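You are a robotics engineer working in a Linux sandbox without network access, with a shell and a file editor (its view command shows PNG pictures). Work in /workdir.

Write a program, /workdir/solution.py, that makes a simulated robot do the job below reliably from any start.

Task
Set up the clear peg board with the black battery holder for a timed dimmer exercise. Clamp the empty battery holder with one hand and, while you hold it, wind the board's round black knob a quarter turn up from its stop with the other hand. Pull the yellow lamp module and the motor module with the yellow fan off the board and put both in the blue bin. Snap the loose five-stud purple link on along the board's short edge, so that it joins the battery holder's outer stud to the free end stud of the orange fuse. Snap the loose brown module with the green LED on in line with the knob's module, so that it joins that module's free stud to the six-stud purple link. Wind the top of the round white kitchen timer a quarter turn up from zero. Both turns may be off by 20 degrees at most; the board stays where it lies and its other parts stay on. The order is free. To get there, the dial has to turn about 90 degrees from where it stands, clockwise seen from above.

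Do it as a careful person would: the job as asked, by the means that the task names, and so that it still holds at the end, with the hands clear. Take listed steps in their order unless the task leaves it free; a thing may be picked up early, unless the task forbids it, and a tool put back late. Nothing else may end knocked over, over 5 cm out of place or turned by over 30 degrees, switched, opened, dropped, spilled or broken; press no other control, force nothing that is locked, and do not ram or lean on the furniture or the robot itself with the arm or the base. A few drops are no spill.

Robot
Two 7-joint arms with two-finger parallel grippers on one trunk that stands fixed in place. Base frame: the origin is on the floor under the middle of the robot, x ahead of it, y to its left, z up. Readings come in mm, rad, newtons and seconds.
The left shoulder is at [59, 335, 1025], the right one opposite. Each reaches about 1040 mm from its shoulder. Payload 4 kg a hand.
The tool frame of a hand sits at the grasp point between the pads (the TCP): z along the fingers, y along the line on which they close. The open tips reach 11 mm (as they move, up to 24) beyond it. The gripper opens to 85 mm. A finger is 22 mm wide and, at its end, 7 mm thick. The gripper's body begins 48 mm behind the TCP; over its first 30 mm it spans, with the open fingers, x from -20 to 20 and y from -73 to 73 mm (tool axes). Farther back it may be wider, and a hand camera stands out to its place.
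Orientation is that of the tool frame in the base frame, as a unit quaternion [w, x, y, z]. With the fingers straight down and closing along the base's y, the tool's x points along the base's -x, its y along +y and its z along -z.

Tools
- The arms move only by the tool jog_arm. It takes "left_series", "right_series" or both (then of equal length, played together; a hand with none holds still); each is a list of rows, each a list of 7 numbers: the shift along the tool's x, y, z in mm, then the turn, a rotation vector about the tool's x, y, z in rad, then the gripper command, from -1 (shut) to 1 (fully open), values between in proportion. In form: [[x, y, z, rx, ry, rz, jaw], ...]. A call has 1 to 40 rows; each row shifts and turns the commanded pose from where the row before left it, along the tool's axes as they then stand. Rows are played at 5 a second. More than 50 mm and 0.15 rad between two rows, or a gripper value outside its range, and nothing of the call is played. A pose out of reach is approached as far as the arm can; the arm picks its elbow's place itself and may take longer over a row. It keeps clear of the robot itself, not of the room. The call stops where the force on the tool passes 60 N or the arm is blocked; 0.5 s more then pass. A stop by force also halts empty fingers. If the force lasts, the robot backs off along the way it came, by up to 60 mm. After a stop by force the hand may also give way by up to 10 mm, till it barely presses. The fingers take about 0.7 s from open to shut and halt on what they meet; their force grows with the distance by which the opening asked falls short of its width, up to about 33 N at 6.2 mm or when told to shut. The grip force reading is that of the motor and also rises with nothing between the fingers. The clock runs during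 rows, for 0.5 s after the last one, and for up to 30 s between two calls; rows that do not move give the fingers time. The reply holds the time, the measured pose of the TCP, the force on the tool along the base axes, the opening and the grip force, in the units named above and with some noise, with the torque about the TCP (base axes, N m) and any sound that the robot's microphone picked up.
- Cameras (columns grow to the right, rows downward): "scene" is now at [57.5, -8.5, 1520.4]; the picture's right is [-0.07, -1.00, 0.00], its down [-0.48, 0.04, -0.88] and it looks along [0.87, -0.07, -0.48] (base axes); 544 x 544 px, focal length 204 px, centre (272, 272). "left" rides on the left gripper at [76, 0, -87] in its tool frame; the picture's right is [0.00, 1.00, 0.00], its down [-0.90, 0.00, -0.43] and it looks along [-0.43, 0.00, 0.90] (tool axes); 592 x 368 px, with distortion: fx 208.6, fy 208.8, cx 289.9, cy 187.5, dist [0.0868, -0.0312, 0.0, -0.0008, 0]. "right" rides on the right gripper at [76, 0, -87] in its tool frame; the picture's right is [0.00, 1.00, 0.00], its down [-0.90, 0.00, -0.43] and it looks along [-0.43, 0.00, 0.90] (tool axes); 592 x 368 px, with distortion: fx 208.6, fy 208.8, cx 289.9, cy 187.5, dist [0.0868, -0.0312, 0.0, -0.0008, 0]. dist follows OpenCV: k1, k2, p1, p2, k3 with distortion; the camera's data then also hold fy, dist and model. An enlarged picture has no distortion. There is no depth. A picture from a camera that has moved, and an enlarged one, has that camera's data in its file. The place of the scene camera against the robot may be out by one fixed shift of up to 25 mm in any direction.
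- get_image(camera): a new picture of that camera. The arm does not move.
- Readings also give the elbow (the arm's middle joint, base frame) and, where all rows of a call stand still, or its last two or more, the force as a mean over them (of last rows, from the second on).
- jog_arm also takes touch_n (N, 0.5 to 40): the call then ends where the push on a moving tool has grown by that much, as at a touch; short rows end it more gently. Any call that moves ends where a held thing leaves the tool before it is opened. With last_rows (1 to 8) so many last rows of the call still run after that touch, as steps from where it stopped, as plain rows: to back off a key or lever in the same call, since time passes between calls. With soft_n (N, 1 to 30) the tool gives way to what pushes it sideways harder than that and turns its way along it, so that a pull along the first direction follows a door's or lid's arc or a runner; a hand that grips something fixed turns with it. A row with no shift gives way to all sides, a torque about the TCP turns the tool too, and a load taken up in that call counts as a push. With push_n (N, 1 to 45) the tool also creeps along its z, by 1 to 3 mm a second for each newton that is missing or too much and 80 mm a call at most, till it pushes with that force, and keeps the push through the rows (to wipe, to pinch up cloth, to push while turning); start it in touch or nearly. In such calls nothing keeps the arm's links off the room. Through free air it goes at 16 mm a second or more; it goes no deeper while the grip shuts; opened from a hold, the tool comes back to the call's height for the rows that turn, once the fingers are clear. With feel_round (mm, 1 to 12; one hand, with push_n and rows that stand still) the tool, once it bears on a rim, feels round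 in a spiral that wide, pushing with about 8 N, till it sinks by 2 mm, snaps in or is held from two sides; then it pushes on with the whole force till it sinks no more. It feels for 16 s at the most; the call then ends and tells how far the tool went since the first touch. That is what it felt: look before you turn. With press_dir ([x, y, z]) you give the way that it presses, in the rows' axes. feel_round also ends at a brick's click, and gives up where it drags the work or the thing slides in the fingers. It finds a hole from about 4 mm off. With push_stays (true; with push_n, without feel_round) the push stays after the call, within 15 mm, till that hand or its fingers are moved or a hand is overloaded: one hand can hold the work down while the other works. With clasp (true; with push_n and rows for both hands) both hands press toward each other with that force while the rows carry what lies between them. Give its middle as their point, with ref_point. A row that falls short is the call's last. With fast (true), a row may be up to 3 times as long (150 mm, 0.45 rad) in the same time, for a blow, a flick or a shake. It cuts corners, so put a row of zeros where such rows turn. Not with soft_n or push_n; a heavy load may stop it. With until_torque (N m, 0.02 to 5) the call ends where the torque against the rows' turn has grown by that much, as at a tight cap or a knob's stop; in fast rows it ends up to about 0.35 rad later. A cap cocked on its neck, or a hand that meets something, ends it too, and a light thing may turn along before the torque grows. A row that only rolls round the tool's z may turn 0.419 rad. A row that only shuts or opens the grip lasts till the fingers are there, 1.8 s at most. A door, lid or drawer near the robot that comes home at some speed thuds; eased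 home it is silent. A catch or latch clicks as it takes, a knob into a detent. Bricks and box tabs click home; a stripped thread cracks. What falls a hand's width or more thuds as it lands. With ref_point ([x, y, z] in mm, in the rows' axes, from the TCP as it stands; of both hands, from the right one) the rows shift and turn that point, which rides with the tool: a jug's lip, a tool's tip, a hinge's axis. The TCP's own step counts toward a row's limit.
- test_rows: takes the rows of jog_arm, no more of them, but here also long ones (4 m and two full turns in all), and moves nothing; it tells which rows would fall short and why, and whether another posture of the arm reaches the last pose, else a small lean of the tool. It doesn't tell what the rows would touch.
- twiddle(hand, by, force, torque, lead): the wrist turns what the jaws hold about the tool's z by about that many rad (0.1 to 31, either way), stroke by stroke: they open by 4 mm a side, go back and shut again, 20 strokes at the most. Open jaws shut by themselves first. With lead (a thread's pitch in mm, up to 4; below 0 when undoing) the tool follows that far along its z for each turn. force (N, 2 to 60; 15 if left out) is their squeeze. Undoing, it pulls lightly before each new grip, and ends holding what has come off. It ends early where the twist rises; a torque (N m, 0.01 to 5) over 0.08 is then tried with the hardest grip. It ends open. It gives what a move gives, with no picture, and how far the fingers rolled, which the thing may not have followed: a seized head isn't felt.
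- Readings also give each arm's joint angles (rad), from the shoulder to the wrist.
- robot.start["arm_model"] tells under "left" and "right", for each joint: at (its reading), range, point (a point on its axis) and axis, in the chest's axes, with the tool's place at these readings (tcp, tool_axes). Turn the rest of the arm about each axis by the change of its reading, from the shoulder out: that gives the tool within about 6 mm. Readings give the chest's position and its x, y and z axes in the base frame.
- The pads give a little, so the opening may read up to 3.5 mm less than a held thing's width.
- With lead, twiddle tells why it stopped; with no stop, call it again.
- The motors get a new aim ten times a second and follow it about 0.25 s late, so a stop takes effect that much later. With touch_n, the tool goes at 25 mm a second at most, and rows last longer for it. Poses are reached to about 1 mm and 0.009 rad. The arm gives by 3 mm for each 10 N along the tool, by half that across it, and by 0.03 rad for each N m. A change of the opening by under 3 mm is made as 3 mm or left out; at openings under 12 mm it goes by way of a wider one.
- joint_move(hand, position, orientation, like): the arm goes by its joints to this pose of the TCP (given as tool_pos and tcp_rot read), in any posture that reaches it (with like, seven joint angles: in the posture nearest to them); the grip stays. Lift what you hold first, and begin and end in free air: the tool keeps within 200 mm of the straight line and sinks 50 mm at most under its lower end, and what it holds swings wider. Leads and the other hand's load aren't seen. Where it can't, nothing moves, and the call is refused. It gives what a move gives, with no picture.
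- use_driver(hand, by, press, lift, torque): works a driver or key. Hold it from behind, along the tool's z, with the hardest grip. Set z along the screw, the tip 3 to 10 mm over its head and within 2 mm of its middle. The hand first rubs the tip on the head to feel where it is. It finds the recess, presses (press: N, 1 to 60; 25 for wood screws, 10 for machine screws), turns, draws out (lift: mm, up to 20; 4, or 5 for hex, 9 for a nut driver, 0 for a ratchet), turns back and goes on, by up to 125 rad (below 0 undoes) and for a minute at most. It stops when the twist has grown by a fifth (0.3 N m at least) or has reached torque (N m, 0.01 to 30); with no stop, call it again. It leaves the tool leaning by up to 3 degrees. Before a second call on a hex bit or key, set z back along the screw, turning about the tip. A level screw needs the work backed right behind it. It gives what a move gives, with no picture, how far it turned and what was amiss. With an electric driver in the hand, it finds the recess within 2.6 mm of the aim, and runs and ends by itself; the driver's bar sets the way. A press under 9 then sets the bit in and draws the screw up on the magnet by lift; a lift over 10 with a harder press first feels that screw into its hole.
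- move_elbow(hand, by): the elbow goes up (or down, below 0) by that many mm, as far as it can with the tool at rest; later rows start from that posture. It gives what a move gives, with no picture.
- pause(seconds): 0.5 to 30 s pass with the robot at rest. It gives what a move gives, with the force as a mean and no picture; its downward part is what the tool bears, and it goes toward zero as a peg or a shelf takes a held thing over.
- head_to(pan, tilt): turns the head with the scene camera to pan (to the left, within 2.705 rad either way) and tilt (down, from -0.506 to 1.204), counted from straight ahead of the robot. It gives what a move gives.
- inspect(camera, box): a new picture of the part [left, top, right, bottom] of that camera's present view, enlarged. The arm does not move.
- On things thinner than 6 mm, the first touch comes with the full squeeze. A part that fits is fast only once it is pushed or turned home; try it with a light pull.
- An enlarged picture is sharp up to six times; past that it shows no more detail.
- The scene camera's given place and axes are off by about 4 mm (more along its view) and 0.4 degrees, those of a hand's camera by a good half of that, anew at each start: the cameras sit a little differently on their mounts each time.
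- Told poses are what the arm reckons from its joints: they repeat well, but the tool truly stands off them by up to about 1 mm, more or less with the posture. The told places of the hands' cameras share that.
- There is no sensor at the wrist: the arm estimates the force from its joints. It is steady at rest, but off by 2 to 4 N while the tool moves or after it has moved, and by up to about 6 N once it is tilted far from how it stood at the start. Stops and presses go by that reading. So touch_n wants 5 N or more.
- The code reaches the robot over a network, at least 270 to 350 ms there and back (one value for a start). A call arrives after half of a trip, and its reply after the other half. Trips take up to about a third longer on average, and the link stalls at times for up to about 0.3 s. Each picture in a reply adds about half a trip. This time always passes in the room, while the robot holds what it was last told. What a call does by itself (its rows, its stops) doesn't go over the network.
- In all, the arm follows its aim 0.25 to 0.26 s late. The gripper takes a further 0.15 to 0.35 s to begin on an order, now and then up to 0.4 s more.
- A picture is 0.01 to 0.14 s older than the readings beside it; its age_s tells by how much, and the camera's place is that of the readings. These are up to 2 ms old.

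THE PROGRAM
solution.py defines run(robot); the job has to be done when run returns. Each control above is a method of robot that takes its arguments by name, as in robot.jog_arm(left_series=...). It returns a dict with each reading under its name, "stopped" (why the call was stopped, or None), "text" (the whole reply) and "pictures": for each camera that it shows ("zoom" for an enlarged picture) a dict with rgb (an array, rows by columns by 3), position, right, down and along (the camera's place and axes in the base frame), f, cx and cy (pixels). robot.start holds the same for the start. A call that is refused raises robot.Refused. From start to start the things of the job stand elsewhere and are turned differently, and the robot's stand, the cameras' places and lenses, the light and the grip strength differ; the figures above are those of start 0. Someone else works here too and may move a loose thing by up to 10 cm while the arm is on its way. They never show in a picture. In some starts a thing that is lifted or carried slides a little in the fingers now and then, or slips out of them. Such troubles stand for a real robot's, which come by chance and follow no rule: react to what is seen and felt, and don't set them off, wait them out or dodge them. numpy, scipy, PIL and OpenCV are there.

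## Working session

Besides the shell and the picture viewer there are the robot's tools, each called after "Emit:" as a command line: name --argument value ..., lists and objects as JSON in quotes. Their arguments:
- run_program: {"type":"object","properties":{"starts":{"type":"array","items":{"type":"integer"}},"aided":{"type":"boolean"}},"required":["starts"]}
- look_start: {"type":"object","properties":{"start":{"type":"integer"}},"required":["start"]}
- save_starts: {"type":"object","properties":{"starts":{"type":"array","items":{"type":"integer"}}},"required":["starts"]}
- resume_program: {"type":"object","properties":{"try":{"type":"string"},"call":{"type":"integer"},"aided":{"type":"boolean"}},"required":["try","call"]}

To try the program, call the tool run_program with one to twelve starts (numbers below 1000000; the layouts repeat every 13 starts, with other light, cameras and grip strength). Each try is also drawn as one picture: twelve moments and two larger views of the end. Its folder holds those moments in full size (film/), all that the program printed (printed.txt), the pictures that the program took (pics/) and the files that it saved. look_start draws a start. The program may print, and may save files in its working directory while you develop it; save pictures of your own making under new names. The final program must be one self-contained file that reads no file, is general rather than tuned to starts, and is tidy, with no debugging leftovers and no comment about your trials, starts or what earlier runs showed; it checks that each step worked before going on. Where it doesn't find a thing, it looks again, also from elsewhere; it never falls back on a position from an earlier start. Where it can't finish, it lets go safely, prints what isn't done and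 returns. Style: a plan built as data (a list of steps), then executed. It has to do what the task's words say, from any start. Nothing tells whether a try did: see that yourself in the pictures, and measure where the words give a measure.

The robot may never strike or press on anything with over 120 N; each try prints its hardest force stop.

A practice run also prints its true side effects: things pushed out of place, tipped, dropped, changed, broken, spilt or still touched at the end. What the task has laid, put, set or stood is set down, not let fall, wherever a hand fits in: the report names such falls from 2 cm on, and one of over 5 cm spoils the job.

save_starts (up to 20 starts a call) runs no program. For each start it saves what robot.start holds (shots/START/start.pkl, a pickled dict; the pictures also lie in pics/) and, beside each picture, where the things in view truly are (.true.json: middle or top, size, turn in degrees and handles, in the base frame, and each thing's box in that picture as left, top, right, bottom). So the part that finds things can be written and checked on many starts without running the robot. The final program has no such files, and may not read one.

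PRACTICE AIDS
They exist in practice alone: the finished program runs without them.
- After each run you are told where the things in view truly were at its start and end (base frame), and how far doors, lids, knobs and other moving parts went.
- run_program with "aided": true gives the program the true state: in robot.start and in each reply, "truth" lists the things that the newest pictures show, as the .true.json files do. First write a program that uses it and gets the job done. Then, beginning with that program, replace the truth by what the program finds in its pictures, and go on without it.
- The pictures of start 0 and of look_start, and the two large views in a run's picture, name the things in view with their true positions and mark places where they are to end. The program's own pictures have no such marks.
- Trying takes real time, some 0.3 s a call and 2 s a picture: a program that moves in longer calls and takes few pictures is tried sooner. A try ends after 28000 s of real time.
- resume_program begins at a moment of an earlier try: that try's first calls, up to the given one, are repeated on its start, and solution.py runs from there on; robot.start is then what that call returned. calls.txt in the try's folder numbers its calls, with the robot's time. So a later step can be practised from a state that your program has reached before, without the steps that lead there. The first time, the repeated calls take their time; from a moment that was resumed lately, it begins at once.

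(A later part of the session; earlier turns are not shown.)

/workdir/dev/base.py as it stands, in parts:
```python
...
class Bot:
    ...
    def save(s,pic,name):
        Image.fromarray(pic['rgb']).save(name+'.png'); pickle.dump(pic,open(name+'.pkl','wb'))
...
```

```bash
cd /workdir; ls; ls dev; cat dev/p1_motion.py
```

```text
dev
pics
runs
shots
solution.py
start0
base.py
dbg_collect.py
kin0.py
layouts.py
mont.py
p1_motion.py
rect.py
import math
from collections import namedtuple

import cv2
import numpy as np
from scipy import ndimage
from scipy.optimize import least_squares
from scipy.spatial.transform import Rotation

# Lengths are in mm, angles in degrees unless a name says otherwise.

UP = np.array([0.0, 0.0, 1.0])
DOWNWARD = np.diag([1.0, -1.0, -1.0])
UPPER_ARM, FOREARM, HAND = 420.7, 314.3, 309.5
STRETCH = 728.0                                   # farthest use of shoulder to wrist
JOINT_LIMITS = np.array([2.95, 2.1, 2.95, 2.45, 2.95, 1.99, 2.9])   # rad, with a reserve
ELBOW_OUT = 0.2                                   # rad, the elbow's usual lean


class Trouble(Exception):
    """A step cannot go on as it was begun."""


class Slipped(Trouble):
    """The carried part has left the fingers."""


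# ---------------------------------------------------------------- geometry

def wrap(angle):
    return (angle + 180.0) % 360.0 - 180.0


def turn(axis, angle):
    return Rotation.from_euler(axis, angle, degrees=True).as_matrix()


def attitude(heading, pitch=0.0, roll=0.0):
    """Tool axes: camera side toward `heading`, fingers leaning that way by `pitch`."""
    return turn("z", heading) @ DOWNWARD @ turn("y", pitch) @ turn("x", roll)


def lean_and_heading(axes):
    """Split tool axes into a lean (rotation vector) and the heading under it."""
    normal = np.cross(-UP, axes[:, 2])
    size = np.linalg.norm(normal)
    lean = normal * math.atan2(size, -axes[2, 2]) / max(size, 1e-9)
    upright = Rotation.from_rotvec(-lean).as_matrix() @ axes
    return lean, math.degrees(math.atan2(upright[1, 0], upright[0, 0]))


def bearing(vector):
    return math.degrees(math.atan2(vector[1], vector[0]))


class Place(namedtuple("Place", "x y z yaw")):
    """Where a thing stands: the middle of its underside and its turn."""

    @property
    def origin(self):
        return np.array(self[:3], float)

    def point(self, local):
        return self.origin + np.asarray(local, float) @ turn("z", self.yaw).T

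    def local(self, point):
        return (np.asarray(point, float) - self.origin) @ turn("z", self.yaw)

    def child(self, x, y, z, yaw=0.0):
        return Place(*self.point([x, y, z]), wrap(self.yaw + yaw))

    def distance(self, other):
        return math.hypot(self.x - other.x, self.y - other.y)


Pose = namedtuple("Pose", "at axes")


def raised(pose, height):
    return Pose(pose.at + UP * height, pose.axes)


def between(start, end, step, swing=None):
    """Poses after `start` up to `end`, turning about the vertical by `swing`."""
    lean0, heading0 = lean_and_heading(start.axes)
    lean1, heading1 = lean_and_heading(end.axes)
    if swing is None:
        swing = wrap(heading1 - heading0)
    angle = math.radians(abs(swing)) + np.linalg.norm(lean1 - lean0)
    count = max(1, math.ceil(max(np.linalg.norm(end.at - start.at) / step, angle / 0.13)))
    return [Pose(start.at + t * (end.at - start.at),
                 Rotation.from_rotvec(lean0 + t * (lean1 - lean0)).as_matrix()
                 @ attitude(heading0 + t * swing))
            for t in np.arange(1, count + 1) / count]


# ---------------------------------------------------------------- arms

class Arm:
    """One arm: its reach, its commanded pose and its moves."""

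    def __init__(self, robot, name):
        self.robot, self.name = robot, name
        self.side = 1 if name == "left" else -1
        self.shoulder = np.array(robot.start["chest position"]) + [60.0, 330.0 * self.side, 0.0]
        self.reading = robot.start
        self.pose = self.measured
        self.opening = 85.0
        self.load = None
        self.sounds = []

    @property
    def measured(self):
        w, x, y, z = self.reading[self.name + "_tcp_rot"]
        return Pose(np.array(self.reading[self.name + "_tool_pos"], float),
                    Rotation.from_quat([x, y, z, w]).as_matrix())

    @property
    def width(self):
        return self.reading[self.name + "_width"]

    @property
    def force(self):
        return np.array(self.reading[self.name + "_contact_force"], float)

    def elbow_and_wrist(self, pose):
        wrist = pose.at - HAND * pose.axes[:, 2]
        span = np.linalg.norm(wrist - self.shoulder)
        if not 250.0 < span <= STRETCH:
            return None
        along = (wrist - self.shoulder) / span
        foot = (UPPER_ARM ** 2 - FOREARM ** 2 + span ** 2) / (2 * span)
        up = UP - along * along[2]
        up /= np.linalg.norm(up)
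        out = math.cos(ELBOW_OUT) * up + math.sin(ELBOW_OUT) * self.side * np.cross(up, along)
        return self.shoulder + foot * along + math.sqrt(UPPER_ARM ** 2 - foot ** 2) * out, wrist

    def joints(self, pose):
        """Joint angles (rad) for a pose, or None beyond the arm's stretch."""
        bones = self.elbow_and_wrist(pose)
        if bones is None:
            return None
        elbow, wrist = bones
        frame, angles = np.eye(3), []
        for bone in (elbow - self.shoulder, wrist - elbow, pose.axes[:, 2]):
            x, y, z = frame.T @ bone
            pair = [math.atan2(y, x), math.atan2(math.hypot(x, y), z)]
            frame = frame @ Rotation.from_euler("ZY", pair).as_matrix()
            angles += pair
        x, y, _ = -frame.T @ pose.axes[:, 0]
        return np.array(angles + [math.atan2(y, x)])

    def reaches(self, *poses):
        """Whether the arm can go through these poses with no joint at its end."""
        before = None
        for pose in poses:
            angles = self.joints(pose)
            if angles is None or np.any(np.abs(angles) > JOINT_LIMITS):
                return False
            if before is not None and abs(angles[6] - before[6]) > math.pi:
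                return False
            before = angles
        return True

    def drawn_in(self, pose):
        """The pose, moved level toward the shoulder as far as the reach demands."""
        toward = (self.shoulder - pose.at) * [1, 1, 0]
        toward /= np.linalg.norm(toward)
        for distance in np.arange(0.0, 400.0, 5.0):
            trial = Pose(pose.at + toward * distance, pose.axes)
            angles = self.joints(trial)
            if angles is not None and angles[5] < JOINT_LIMITS[5]:
                return trial
        return pose

    def note(self, reply):
        self.reading = reply
        for line in reply["text"].splitlines():
            if line.startswith("heard"):
                self.sounds += [sound for sound in ("pop", "snap", "thud") if sound in line]

    def rows(self, poses):
        jaw = float(np.clip(self.opening / 42.5 - 1.0, -1.0, 1.0))
        rows, last = [], self.pose
        for pose in poses:
            shift = last.axes.T @ (pose.at - last.at)
            spin = Rotation.from_matrix(last.axes.T @ pose.axes).as_rotvec()
            count = max(1, math.ceil(max(np.linalg.norm(shift) / 48.0, np.linalg.norm(spin) / 0.145)))
            for part in range(count):
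                back = Rotation.from_rotvec(-spin * part / count)
                rows.append([*map(float, back.apply(shift / count)), *map(float, spin / count), jaw])
            last = pose
        return rows

    def jog(self, rows, **options):
        self.note(self.robot.jog_arm(**{self.name + "_series": rows}, **options))
        return self.reading["stopped"]

    def follow(self, poses, **options):
        """Go through the poses. True if a touch that was asked for ended the move."""
        rows = self.rows(poses)
        for first in range(0, len(rows), 40):
            stopped = self.jog(rows[first:first + 40], **options)
            short = "out of reach" in self.reading["text"]
            if stopped or short:
                break
        self.pose = self.measured if stopped or short else poses[-1]
        if self.load and self.width < self.load.width - 5:
            self.load = None
            raise Slipped("the part slipped out of the %s hand" % self.name)
        if stopped and "touch_n" in options and "as much as was asked" in stopped:
            return True
        if stopped:
            raise Trouble("the %s arm stopped: %s" % (self.name, stopped))
        if np.linalg.norm(self.pose.at - poses[-1].at) > 3:
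            raise Trouble("the %s arm fell short" % self.name)
        return False

    def line(self, pose, step=40.0, **options):
        return self.follow(between(self.pose, pose, step), **options)

    def route(self, start, goal, height):
        """Poses from start to goal by way of `height`, or None."""
        def aloft(pose):
            return self.drawn_in(raised(pose, max(0.0, height - pose.at[2])))

        out, over = aloft(start), aloft(goal)
        swing = wrap(lean_and_heading(goal.axes)[1] - lean_and_heading(start.axes)[1])
        best = None
        for way in (swing, swing - math.copysign(360.0, swing)):
            poses = between(start, out, 30.0) + between(out, over, 35.0, way) + between(over, goal, 30.0)
            poses = [self.drawn_in(pose) for pose in poses[:-1]] + [goal]
            angles = [self.joints(pose) for pose in [start] + poses]
            rolls = np.unwrap([a[6] for a in angles if a is not None])
            if best is None or np.abs(rolls[1:]).max() < best[0] - 0.01:
                best = np.abs(rolls[1:]).max(), poses
        return best[1]

    def travel(self, goal, height):
        self.follow(self.route(self.pose, goal, height))

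    def grip(self, opening):
        self.opening = opening
        self.follow([self.pose] * 2)
```

```bash
cd /workdir; cat dev/dbg_collect.py; cat dev/rect.py; cat dev/mont.py; cat dev/layouts.py; cat /tmp/binopt.py; ls runs | tail -20
```

```text
import pickle
def run(robot):
    np.set_printoptions(precision=2,suppress=True,linewidth=200)
    arms={h:Arm(robot,h) for h in ('left','right')}
    T={}; shots=[]
    def upd(r):
        for t in r.get('truth') or []: T[t['name']]=t
    upd(robot.start)
    def shot(cam,tag,P=None,k=None,box=None):
        r=robot.get_image(camera=cam); upd(r); pic=r['pictures'][cam]
        if P is not None:
            d=np.array(P)-pic['position']; u=pic['cx']+pic['f']*(d@pic['right'])/(d@pic['along']); v=pic['cy']+pic['f']*(d@pic['down'])/(d@pic['along'])
            H,W=pic['rgb'].shape[:2]; w,h=W/k/2,H/k/2; u=min(max(u,w),W-w); v=min(max(v,h),H-h)
            r=robot.inspect(camera=cam,box=[u-w,v-h,u+w,v+h]); upd(r); pic=r['pictures']['zoom']
        shots.append(dict(tag=tag,cam=cam,pic=pic,truth=r.get('truth'),pose=tuple(arms[cam].measured) if cam in arms else None))
    def sw(a):
        e=np.array(a.reading[a.name+'_elbow']); m=a.elbow_and_wrist(a.measured)
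        if 0: print('%.1f'%a.reading['time'],a.name,a.measured.at,'q',np.array(a.reading[a.name+'_joint angles']),'pred',a.joints(a.measured),'elbow err',None if m is None else e-m[0])
    def park(a):
        a.travel(Pose(np.array([300,470.*a.side,1180]),attitude(0)),1090); sw(a)
    for a in arms.values(): sw(a); park(a)
    robot.head_to(pan=0,tilt=0.8)
    shot('scene','wide')
    for x in (490,800):
        for y in (-330,0,330): shot('scene','tile',[x,y*(1 if x<600 else 1.15),900],4 if x>600 else 3.6)
    b=T['practice board']; B=Place(b['centre'][0],b['centre'][1],900,b['yaw'])
    for h,a in arms.items():
        az=bearing(B.origin-a.shoulder)
        for d in (-90,0,90):
            R=attitude(az+d); p=B.origin+[0,0,140]-R[:,0]*20
            a.travel(a.drawn_in(Pose(p,R)),1040); sw(a); shot(h,'board',B.origin,1.35)
        if h=='left' and 'five-stud link' not in T:
            a.travel(a.drawn_in(Pose(np.array([B.x-20,B.y+220,1100]),attitude(0,15))),1090); shot(h,'search')
        for n in ('five-stud link','green led module','dial','spares bin'):
            if n not in T: print('missing',n); continue
            c=np.array(T[n]['centre'],float)
            if min(arms.values(),key=lambda m:np.linalg.norm(m.shoulder-c)) is not a: continue
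            az=bearing(c-a.shoulder)
            if n=='spares bin':
                R=attitude(az,45); p=np.array([c[0],c[1],1110])-turn('z',az)[:,0]*110
            elif n=='dial':
                R=attitude(az,27); p=np.array([c[0],c[1],944])-R[:,2]*90
            else:
                R=attitude(90*a.side); p=np.array([c[0],c[1],990]); a.opening=34
            a.travel(a.drawn_in(Pose(p,R)),1090); sw(a); shot(h,n); shot(h,n+'z',c,1.5); a.opening=85
        park(a)
    pickle.dump(dict(shots=shots,T=T),open('data.pkl','wb'))
    if 0: print({k:(v['centre'],v.get('yaw')) for k,v in T.items() if any(s in k for s in ('link','mug','lamp','bin','resis','led'))})
import sys,pickle,cv2,numpy as np
sys.path.insert(0,'/workdir/dev')
from base import *
def proj(pic,P):
    d=P-pic['position']; z=d@pic['along']; x=d@pic['right']/z; y=d@pic['down']/z
    if 'dist' in pic:
        k1,k2,p1,p2,k3=pic['dist']; r2=x*x+y*y; g=1+k1*r2+k2*r2*r2+k3*r2**3
        x,y=x*g+2*p1*x*y+p2*(r2+2*x*x),y*g+p1*(r2+2*y*y)+2*p2*x*y
    return np.stack([pic['cx']+pic['f']*x,pic['cy']+pic.get('fy',pic['f'])*y],-1)
def rect(pic,B,c,half,z,s=6,grid=10):
    xs=np.arange(-half[0],half[0],1/s)+c[0]; ys=c[1]-np.arange(-half[1],half[1],1/s)
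    X,Y=np.meshgrid(xs,ys); P=np.stack([X,Y,np.full_like(X,z)],-1)@B.R.T+B.c
    uv=proj(pic,P).astype(np.float32)
    im=cv2.remap(pic['rgb'],uv[...,0]-0.5,uv[...,1]-0.5,cv2.INTER_CUBIC)
    if grid:
        o=im.copy()
        for g in np.arange(-300,300,grid):
            u=int(round((g+half[0])*s)); v=int(round((g+half[1])*s))
            col=(255,0,0) if g==0 else (0,255,255)
            cv2.line(o,(u,0),(u,9999),col,1); cv2.line(o,(0,v),(9999,v),col,1)
        im=cv2.addWeighted(im,0.7,o,0.3,0)
    return im
def L(f): return pickle.load(open(f,'rb'))
if __name__=='__main__':
    B=Frame(639,70,-90); d='/workdir/runs/003_start0/'
    ims=[rect(L(d+'b0_fan.pkl'),B,(98,0),(45,45),950),rect(L(d+'b1_fan.pkl'),B,(98,0),(45,45),950),rect(L(d+'b0_knob.pkl'),B,(42,-56),(45,45),931),
    rect(L(d+'l0_hold.pkl'),B,(-98,49),(45,45),912),rect(L(d+'l0_hold.pkl'),B,(-98,49),(45,45),926),rect(L(d+'b1_hold.pkl'),B,(-98,49),(45,45),926)]
    ims=[np.clip(255*(i/255.)**0.65,0,255).astype(np.uint8) for i in ims]
    Image.fromarray(np.vstack([np.hstack(ims[:3]),np.hstack(ims[3:])])).save('/tmp/m.png')
import sys
from PIL import Image
def mont(files,cols,out,scale=1):
    ims=[Image.open(f).convert('RGB') for f in files]
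    w=max(i.width for i in ims);h=max(i.height for i in ims)
    rows=(len(ims)+cols-1)//cols
    W=Image.new('RGB',(w*cols,h*rows))
    for k,i in enumerate(ims): W.paste(i,((k%cols)*w,(k//cols)*h))
    if scale!=1: W=W.resize((int(W.width*scale),int(W.height*scale)),Image.LANCZOS)
    W.save(out)
if __name__=='__main__':
    mont(sys.argv[3:],int(sys.argv[1]),'/tmp/m.png',float(sys.argv[2]))
LAY={0:((639,70,-90),(775,-258),(911,25,-141),(539,-150)),1:((620,102,-90),(748,-242),(907,59,-150),(520,-118)),2:((530,-5,-168),(573,-218),(864,-118,72),(478,-200)),
3:((457,83,102),(685,-288),(860,-49,-66),(504,-200)),4:((467,28,-43),(747,-395),(870,-93,-160),None),5:((472,143,78),(856,-119),(817,171,70),(513,-200)),
6:((657,20,-90),(851,-308),(894,-32,-169),(557,-200)),7:((459,54,178),(599,-367),(781,-115,176),(402,-150)),8:((520,177,-93),(644,-70),(911,1,-67),(520,-92)),
9:((532,153,-90),(613,-91),(829,-56,31),(520,-100)),10:((490,151,159),(815,4),(797,186,-4),(470,-57)),11:((541,70,-90),(764,-139),(766,292,6),(441,-150)),12:((556,20,-90),(712,-218),(904,152,-39),(456,-200))}
import sys,time; sys.path.insert(0,'/workdir/dev')
from base import *
from layouts import LAY
def box(x,y,z,step=12):
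    g=[np.linspace(a,b,max(2,int(np.ceil((b-a)/step))+1)) for a,b in (x,y,z)]
    P=np.stack(np.meshgrid(*g,indexing='ij'),-1).reshape(-1,3)
    e=sum((P[:,i]==g[i][0])|(P[:,i]==g[i][-1]) for i in range(3))
    return P[e>=2]
def hand(w):
    pts=[]
    for s in (1,-1):
        f=[box((-11,11),(w/2,w/2+13),(-18,23))]
        for t in np.linspace(0,1,6):
            f.append(np.array([[x,(w/2+33)*(1-t)+69*t,-22-52*t] for x in (-17,17)]))
        pts+= [p*[1,s,1] for p in f]
    pts+=[box((-20,20),(-42,42),(-105,-48),20),box((-55,-40),(-16,16),(-121,-85),9),box((66,98),(-13,13),(-117,-86),32),box((38,76),(-45,45),(-165,-143),45)]
    for z in np.arange(-105,-270,-11):
        pts.append(np.array([[38*np.cos(a),38*np.sin(a),z] for a in np.radians(np.arange(90,271,22.5))]))
    return np.vstack(pts)
def module(off,beta):
    P=np.vstack([box((-39,39),(-8,8),(0,7),40),[[30*np.cos(a),30*np.sin(a),38] for a in np.radians([0,120,240])]])
    # module frame: x toward camera side, z up ; fingertip point at (off,0,1)
    R=tool(0,beta); return (P-[off,0,1])@R+[0,0,23]
def clear(P):
    x,y,z=P[...,0],P[...,1],P[...,2]
    return np.maximum(np.maximum(z-1025,-118-y),np.minimum(np.minimum(68-abs(x),103-y),np.maximum(y+108,z-965))).min(-1)
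def tools(az,pitch,roll):
    return Rot.from_euler('z',az[:,None],degrees=True).as_matrix()@np.diag([1.,-1,-1])@Rot.from_euler('YX',np.c_[pitch,roll],degrees=True).as_matrix()
def solve(bin_,h,off,beta,margin=6,rollmax=0,L=730):
    N=Frame(*bin_); S=N.R.T@(np.array([60,330 if h=='left' else -330,1025.])-N.c)
    H=hand(32); M=module(off,beta); A=np.vstack([H,M])
    head=math.degrees(math.atan2(-S[1],-S[0]))
    lo=np.array([-60,-100,head-60,0,-rollmax,0,0]); hi=np.array([60,90,head+60,75,rollmax+1e-6,120,1.3])
    def cost(X):
        R=tools(X[:,2],X[:,3],X[:,4]); Q=np.einsum('nij,kj->nki',R,A)
        z=904+X[:,5]-Q[:,len(H):,2].min(1)
        p=np.c_[X[:,:2],z]
        g=np.radians(X[:,3]*X[:,6]); a=np.radians(X[:,2]); d=np.c_[-np.sin(g)*np.cos(a),-np.sin(g)*np.sin(a),np.cos(g)]
        bad=0
        rise=(1040-904-X[:,5])/d[:,2]
        for t in np.linspace(0,1,9):
            q=p+d*(rise*t)[:,None]
            bad=np.maximum(bad,margin-clear(Q+q[:,None]))
            bad=np.maximum(bad,np.linalg.norm(q-309.5*R[:,:,2]-S,axis=1)-L)
        return X[:,5]+10*bad+0.02*X[:,3]
    rng=np.random.default_rng(0)
    X=rng.uniform(lo,hi,(600,7)); c=cost(X); i=np.argsort(c)[:60]; X,c=X[i],c[i]
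    for it in range(120):
        a,b,e=[rng.permutation(60) for _ in range(3)]
        Y=np.where(rng.random(X.shape)<0.9,X[a]+0.6*(X[b]-X[e]),X); Y=np.clip(Y,lo,hi); cy=cost(Y); k=cy<c; X[k]=Y[k]; c[k]=cy[k]
    i=np.argmin(c); return c[i],X[i]-[0,0,head,0,0,0,0]
if __name__=='__main__':
  for k in [0,1,4,6,9,12,2,3,8]:
    for h in ('left','right'):
        for off,beta in [(15,0),(27,0),(27,-20)]:
            t=time.time(); c,X=solve(LAY[k][2],h,off,beta); print(k,h,off,beta,'%.1f'%c,X,'%.1fs'%(time.time()-t),flush=True)
            if c<2 or c>100: break
013_start9
014_start6
015_start6
016_start11
017_start11
018_start11
019_start11
020_start0
021_start14
021_start15
021_start16
021_start17
021_start18
021_start19
021_start20
021_start21
021_start22
021_start23
021_start24
021_start25
```

```bash
cd /workdir; cp /tmp/binopt.py dev/binopt.py; cat > dev/ds.py <<'E'
import pickle,glob,numpy as np,cv2
from PIL import Image
RUNS=['/workdir/runs/020_start0']+['/workdir/runs/021_start%d'%k for k in range(14,26)]
def D(i): return pickle.load(open(RUNS[i]+'/data.pkl','rb'))
def grid(ims,cols,out='/tmp/m.png',scale=1):
    ims=[np.dstack([i]*3) if i.ndim==2 else i for i in ims]
    w=max(i.shape[1] for i in ims);h=max(i.shape[0] for i in ims)
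    rows=(len(ims)+cols-1)//cols
    W=np.zeros((h*rows,w*cols,3),np.uint8)
    for k,i in enumerate(ims): W[(k//cols)*h:(k//cols)*h+i.shape[0],(k%cols)*w:(k%cols)*w+i.shape[1]]=np.clip(i,0,255)
    if scale!=1: W=cv2.resize(W,None,fx=scale,fy=scale,interpolation=cv2.INTER_AREA if scale<1 else cv2.INTER_CUBIC)
    Image.fromarray(W).save(out)
E
cd dev; python3 -c "
from ds import *
d=D(0)
for s in d['shots']: print(s['tag'],s['cam'],s['pic']['rgb'].shape,round(s['pic']['f']),np.round(s['pic']['position']))
for k,v in d['T'].items(): print(k,{a:b for a,b in v.items() if a not in('name','box')})
grid([s['pic']['rgb'] for s in d['shots'][1:7]],3)
"
```

```text
wide scene (544, 544, 3) 204 [  43.    0. 1489.]
tile scene (544, 544, 3) 736 [  43.    0. 1489.]
tile scene (544, 544, 3) 736 [  43.    0. 1489.]
tile scene (544, 544, 3) 736 [  43.    0. 1489.]
tile scene (544, 544, 3) 818 [  43.    0. 1489.]
tile scene (544, 544, 3) 818 [  43.    0. 1489.]
tile scene (544, 544, 3) 818 [  43.    0. 1489.]
board left (373, 592, 3) 296 [ 618.   18. 1127.]
board left (373, 592, 3) 296 [ 691.   47. 1128.]
board left (373, 592, 3) 296 [ 663.  121. 1128.]
spares bin left (368, 592, 3) 209 [ 801.   64. 1226.]
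spares binz left (373, 592, 3) 326 [ 801.   64. 1225.]
board right (373, 592, 3) 293 [ 626.   -8. 1126.]
board right (373, 592, 3) 296 [ 655.   82. 1126.]
board right (373, 592, 3) 292 [ 560.   85. 1125.]
green led module right (368, 592, 3) 209 [ 538. -226. 1076.]
green led modulez right (373, 592, 3) 326 [ 538. -226. 1077.]
dial right (368, 592, 3) 209 [ 761. -259. 1136.]
dialz right (373, 592, 3) 326 [ 761. -259. 1136.]
battery holder {'centre': [688.0, 168.0, 915.0], 'size': [78.0, 63.0, 21.0], 'yaw': -90.0, 'tilt': 0, 'foot_top_z': [905.0, 926.0]}
dimmer knob {'centre': [583.0, 28.0, 924.0], 'handles': [[583.0, 28.0, 925.0]], 'moves': 'turns', 'axis': [0.0, 0.0, -1.0], 'pivot': [583.0, 28.0, 912.0], 'now': 0.0, 'shut_open': [0.0, 270.0]}
lamp module {'centre': [639.0, 84.0, 928.0], 'size': [22.0, 78.0, 33.0], 'yaw': -90.0, 'tilt': 0, 'foot_top_z': [912.0, 945.0]}
spares bin {'centre': [911.0, 25.0, 962.0], 'size': [150.0, 235.0, 125.0], 'yaw': -141.0, 'tilt': 0, 'foot_top_z': [900.0, 1025.0], 'handles': [[839.0, 114.0, 965.0]]}
fan motor {'centre': [639.0, -28.0, 929.0], 'size': [22.0, 78.0, 34.0], 'yaw': -90.0, 'tilt': 0, 'foot_top_z': [912.0, 946.0]}
practice board {'centre': [639.0, 70.0, 904.0], 'size': [279.0, 195.0, 7.0], 'yaw': -90.0, 'tilt': 0, 'foot_top_z': [900.0, 907.0]}
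dial {'centre': [775.0, -258.0, 948.0], 'moves': 'turns', 'axis': [0.0, 0.0, -1.0], 'pivot': [775.0, -258.0, 939.0], 'now': 0.0, 'shut_open': [0.0, 355.0]}
green led module {'centre': [539.0, -150.0, 906.0], 'size': [22.0, 78.0, 12.0], 'yaw': 0.0, 'tilt': 0, 'foot_top_z': [900.0, 912.0]}
magnifying glass {'centre': [548.0, 680.0, 909.0], 'size': [190.0, 83.0, 18.0], 'yaw': -80.0, 'tilt': 0, 'foot_top_z': [900.0, 918.0], 'handles': [[540.0, 727.0, 909.0]]}
medium link {'centre': [555.0, 0.0, 917.0], 'size': [70.0, 13.0, 10.0], 'yaw': -90.0, 'tilt': 0, 'foot_top_z': [912.0, 922.0]}
fan key {'centre': [583.0, -28.0, 920.0], 'moves': 'slides', 'axis': [0.0, 0.0, -1.0], 'now': -0.0, 'shut_open': [0.0, 3.0]}
battery {'centre': [589.0, -392.0, 911.0], 'size': [50.0, 14.0, 14.0], 'yaw': -4.0, 'tilt': 0, 'foot_top_z': [904.0, 918.0]}
push key module {'centre': [583.0, -28.0, 911.0], 'size': [22.0, 78.0, 12.0], 'yaw': -90.0, 'tilt': 0, 'foot_top_z': [905.0, 917.0]}
fan {'centre': [639.0, -28.0, 950.0], 'moves': 'turns', 'axis': [0.0, 0.0, 1.0], 'pivot': [639.0, -28.0, 919.0], 'now': -0.0, 'shut_open': [0.0, 360.0]}
battery tray {'centre': [597.0, -335.0, 910.0], 'size': [130.0, 170.0, 20.0], 'yaw': 0.0, 'tilt': 0, 'foot_top_z': [900.0, 920.0]}
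microfibre cloth {'centre': [604.0, -616.0, 903.0], 'corners': [[756.0, -450.0, 905.0], [433.0, -452.0, 903.0], [442.0, -776.0, 904.0], [765.0, -773.0, 903.0]], 'top_z': 906.0, 'own_corners': [[433.0, -452.0, 903.0], [442.0, -776.0, 904.0], [765.0, -773.0, 903.0], [756.0, -450.0, 905.0]], 'lies_open': 1.0}
six-stud link {'centre': [667.0, 42.0, 910.0], 'size': [154.0, 13.0, 10.0], 'yaw': -90.0, 'tilt': 0, 'foot_top_z': [905.0, 915.0]}
lamp switch {'centre': [580.0, 84.0, 917.0], 'moves': 'slides', 'axis': [1.0, 0.0, 0.0], 'now': 0.0, 'shut_open': [0.0, 6.0]}
lamp switch module {'centre': [583.0, 84.0, 910.0], 'size': [22.0, 78.0, 10.0], 'yaw': -90.0, 'tilt': 0, 'foot_top_z': [905.0, 915.0]}
dimmer module {'centre': [583.0, 28.0, 911.0], 'size': [22.0, 78.0, 12.0], 'yaw': -90.0, 'tilt': 0, 'foot_top_z': [905.0, 917.0]}
back bay spring {'centre': [707.0, 194.0, 920.0], 'moves': 'slides', 'axis': [0.0, 1.0, 0.0], 'now': -0.0, 'shut_open': [0.0, 3.0]}
fuse module {'centre': [555.0, 168.0, 910.0], 'size': [78.0, 22.0, 10.0], 'yaw': -90.0, 'tilt': 0, 'foot_top_z': [905.0, 915.0]}
front bay spring {'centre': [688.0, 142.0, 920.0], 'moves': 'slides', 'axis': [0.0, -1.0, 0.0], 'now': -0.0, 'shut_open': [0.0, 3.0]}
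resistor module {'centre': [950.0, -11.0, 909.0], 'size': [78.0, 22.0, 10.0], 'yaw': 46.0, 'tilt': 0, 'foot_top_z': [904.0, 914.0]}
long link {'centre': [966.0, -44.0, 909.0], 'size': [98.0, 13.0, 10.0], 'yaw': 33.0, 'tilt': 0, 'foot_top_z': [904.0, 914.0]}
five-stud link {'centre': [669.0, 280.0, 905.0], 'size': [13.0, 126.0, 10.0], 'yaw': 0.0, 'tilt': 0, 'foot_top_z': [900.0, 910.0]}
kitchen timer {'centre': [775.0, -258.0, 917.0], 'size': [62.0, 62.0, 34.0], 'yaw': 167.0, 'tilt': 0, 'foot_top_z': [900.0, 934.0]}
right side bench drawer {'centre': [646.0, -354.0, 778.0], 'handles': [[464.0, -354.0, 798.0]], 'moves': 'slides', 'axis': [-1.0, 0.0, 0.0], 'now': 0.0, 'shut_open': [0.0, 415.0]}
```

View /tmp/m.png

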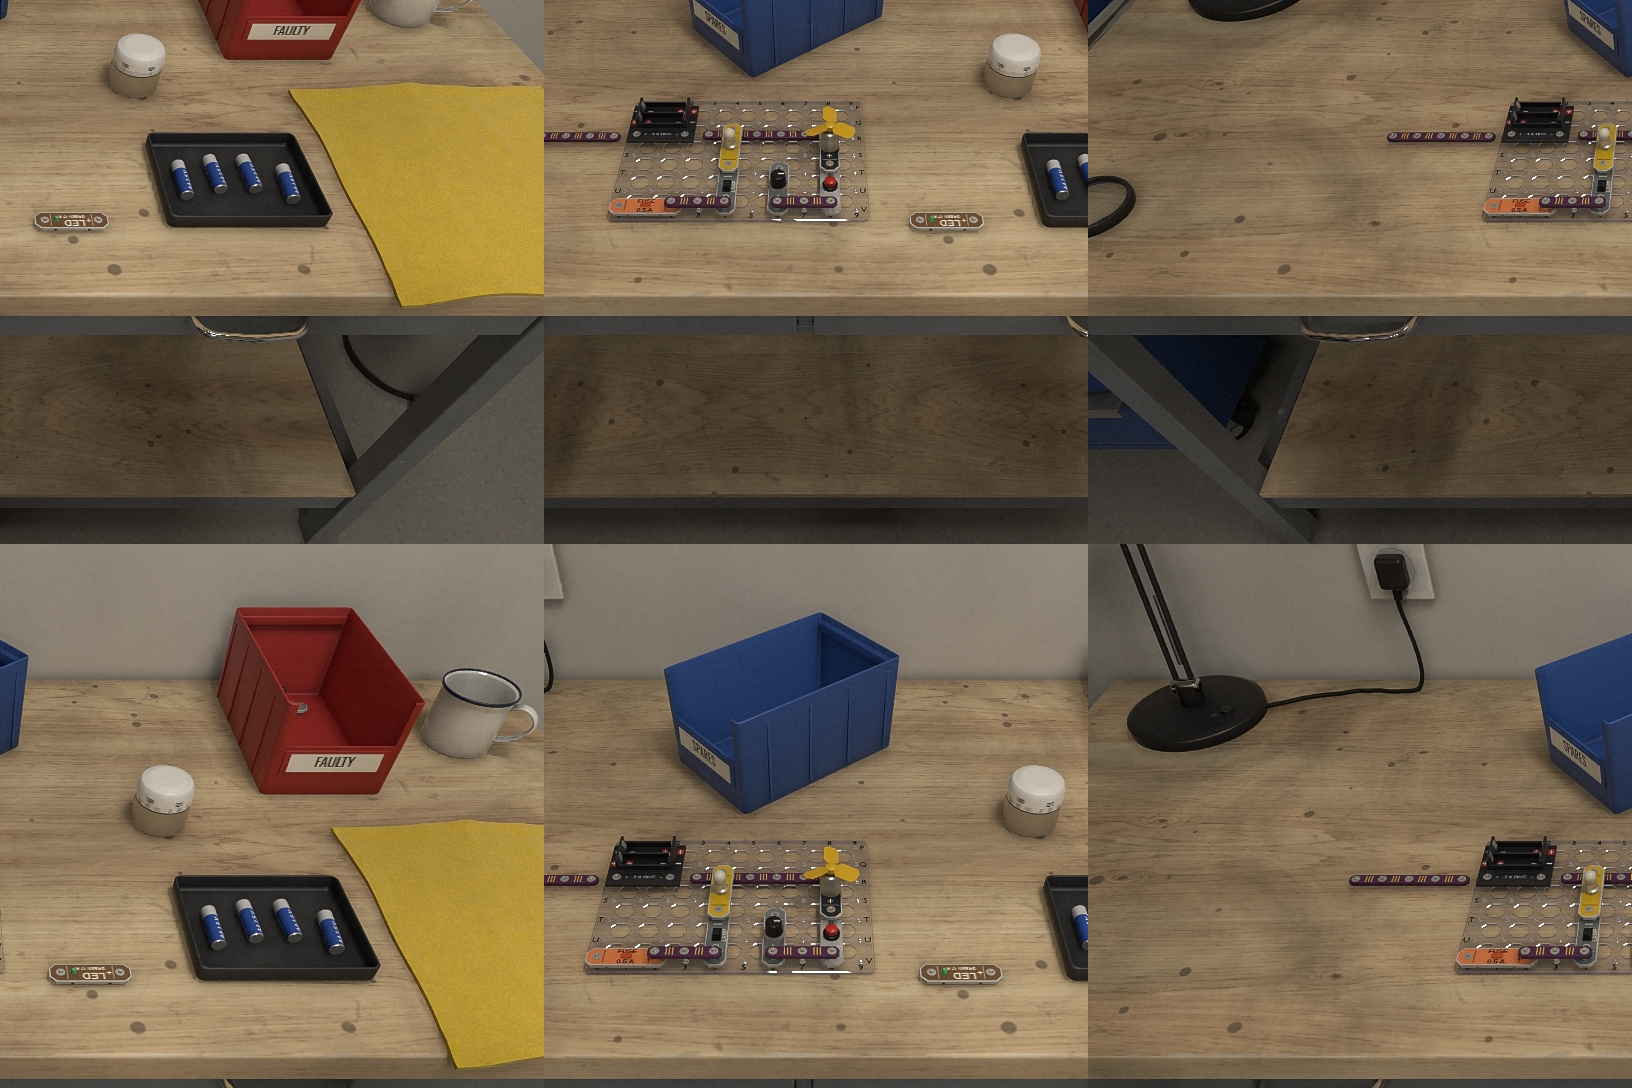

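```bash
cd /workdir/dev; cat >> ds.py <<'E'
def proj(pic,P):
    d=P-pic['position']; z=d@pic['along']; x=d@pic['right']/z; y=d@pic['down']/z
    if 'dist' in pic:
        k1,k2,p1,p2,k3=pic['dist']; r2=x*x+y*y; g=1+k1*r2+k2*r2*r2+k3*r2**3
        x,y=x*g+2*p1*x*y+p2*(r2+2*x*x),y*g+p1*(r2+2*y*y)+2*p2*x*y
    return np.stack([pic['cx']+pic['f']*x,pic['cy']+pic.get('fy',pic['f'])*y],-1)
def top(pics,z=910,xr=(330,1200),yr=(-650,650),s=2.5):
    X,Y=np.meshgrid(np.arange(xr[1],xr[0],-s),np.arange(yr[1],yr[0],-s),indexing='ij')
    P=np.stack([X,Y,np.full_like(X,z)],-1); out=np.zeros(X.shape+(3,),np.uint8); best=np.zeros(X.shape)
    for pic in pics:
        uv=proj(pic,P).astype(np.float32); H,W=pic['rgb'].shape[:2]
        m=np.minimum(np.minimum(uv[...,0],W-uv[...,0]),np.minimum(uv[...,1],H-uv[...,1]))
        im=cv2.remap(cv2.GaussianBlur(pic['rgb'],(0,0),0.7),uv[...,0]-.5,uv[...,1]-.5,cv2.INTER_LINEAR); k=m>best; out[k]=im[k]; best[k]=m[k]
    return out
E
python3 -c "
from ds import *
ims=[]
for i in range(13):
    d=D(i); im=top([s['pic'] for s in d['shots'][1:7]]); cv2.putText(im,str(i),(5,25),0,0.9,(255,255,255),2); ims.append(im)
grid(ims[:12],3)
"
```

```text
(no output)
```

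View /tmp/m.png

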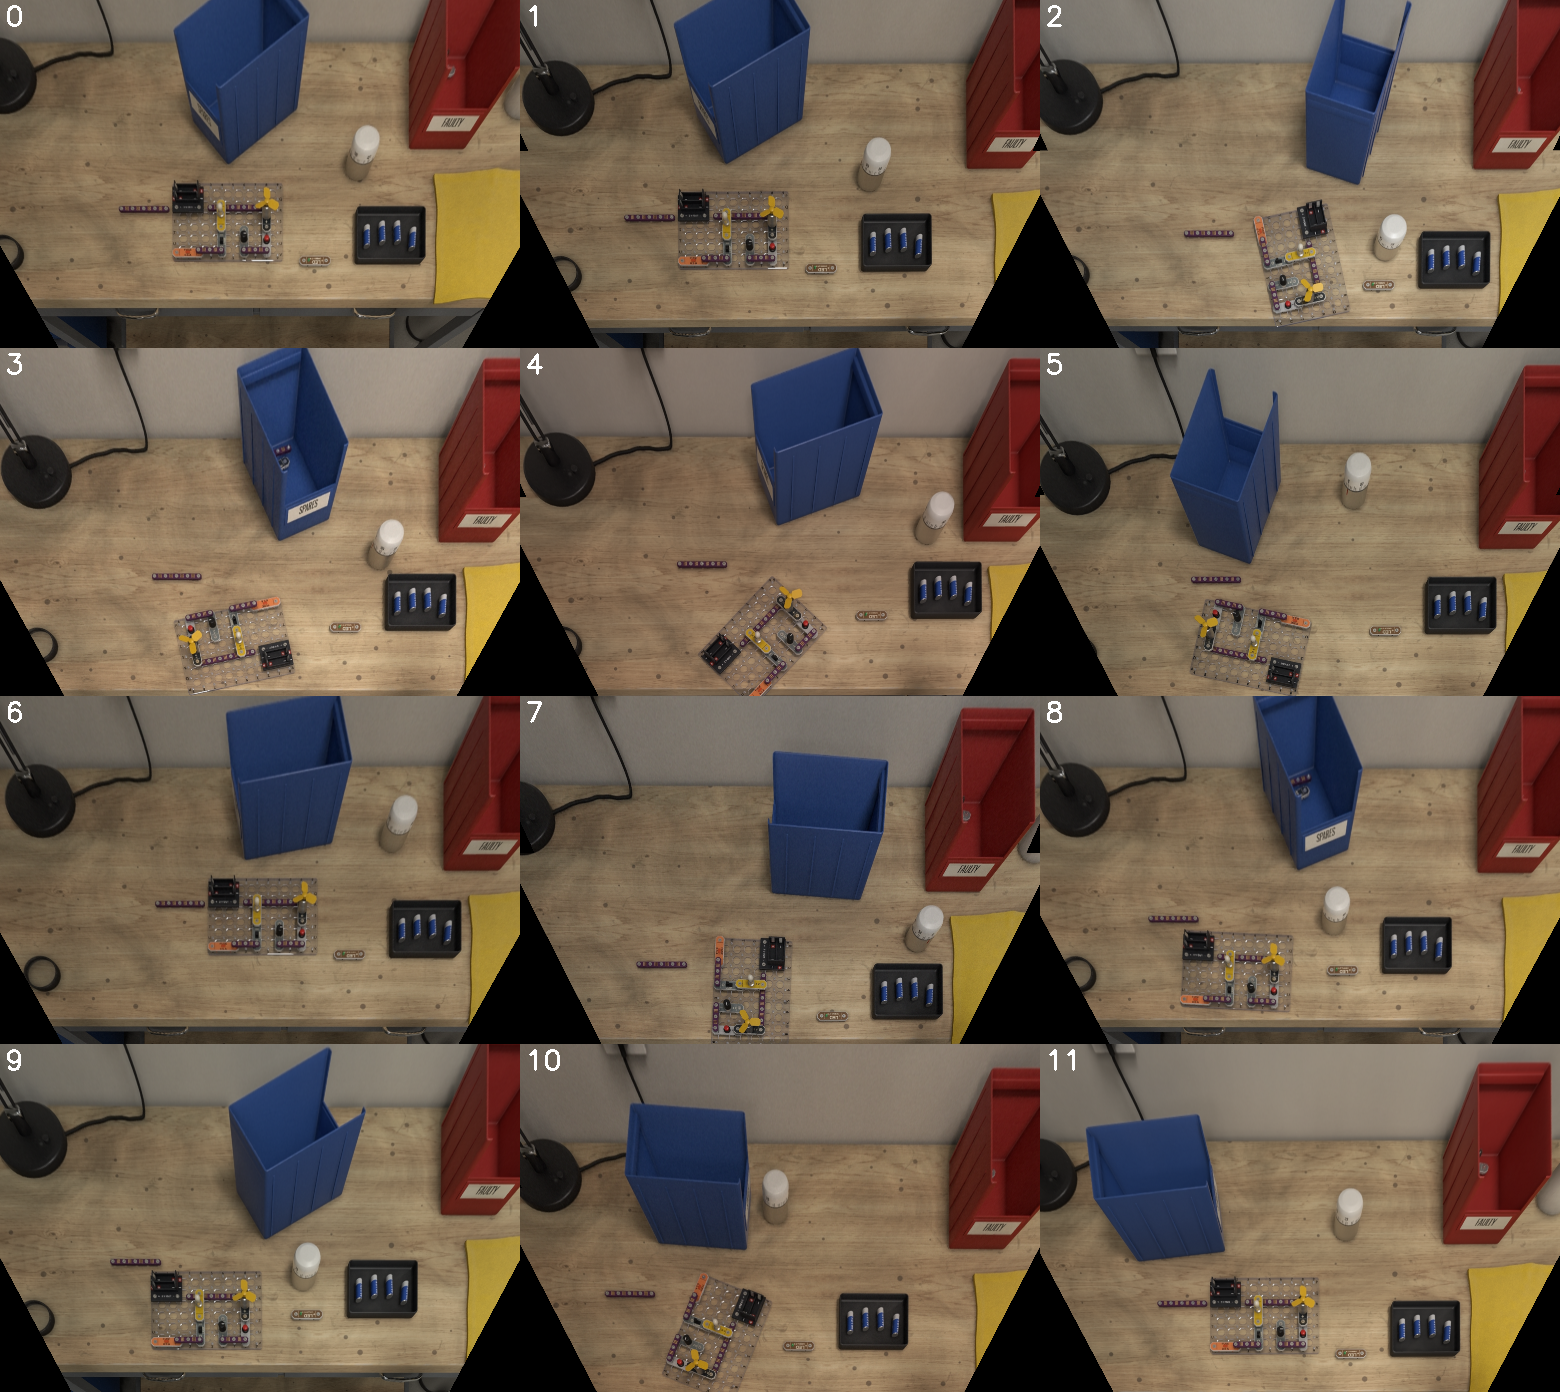

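```bash
cd /workdir/dev; python3 -c "
from ds import *
d=D(4)
print([s['tag'] for s in d['shots'][7:]])
grid([s['pic']['rgb'] for s in d['shots'][7:] if s['tag'] not in ('green led module','five-stud link','dial','spares bin')][:12],3)
"
```

```text
['board', 'board', 'board', 'search', 'five-stud link', 'five-stud linkz', 'board', 'board', 'board', 'green led module', 'green led modulez', 'dial', 'dialz', 'spares bin', 'spares binz']
```

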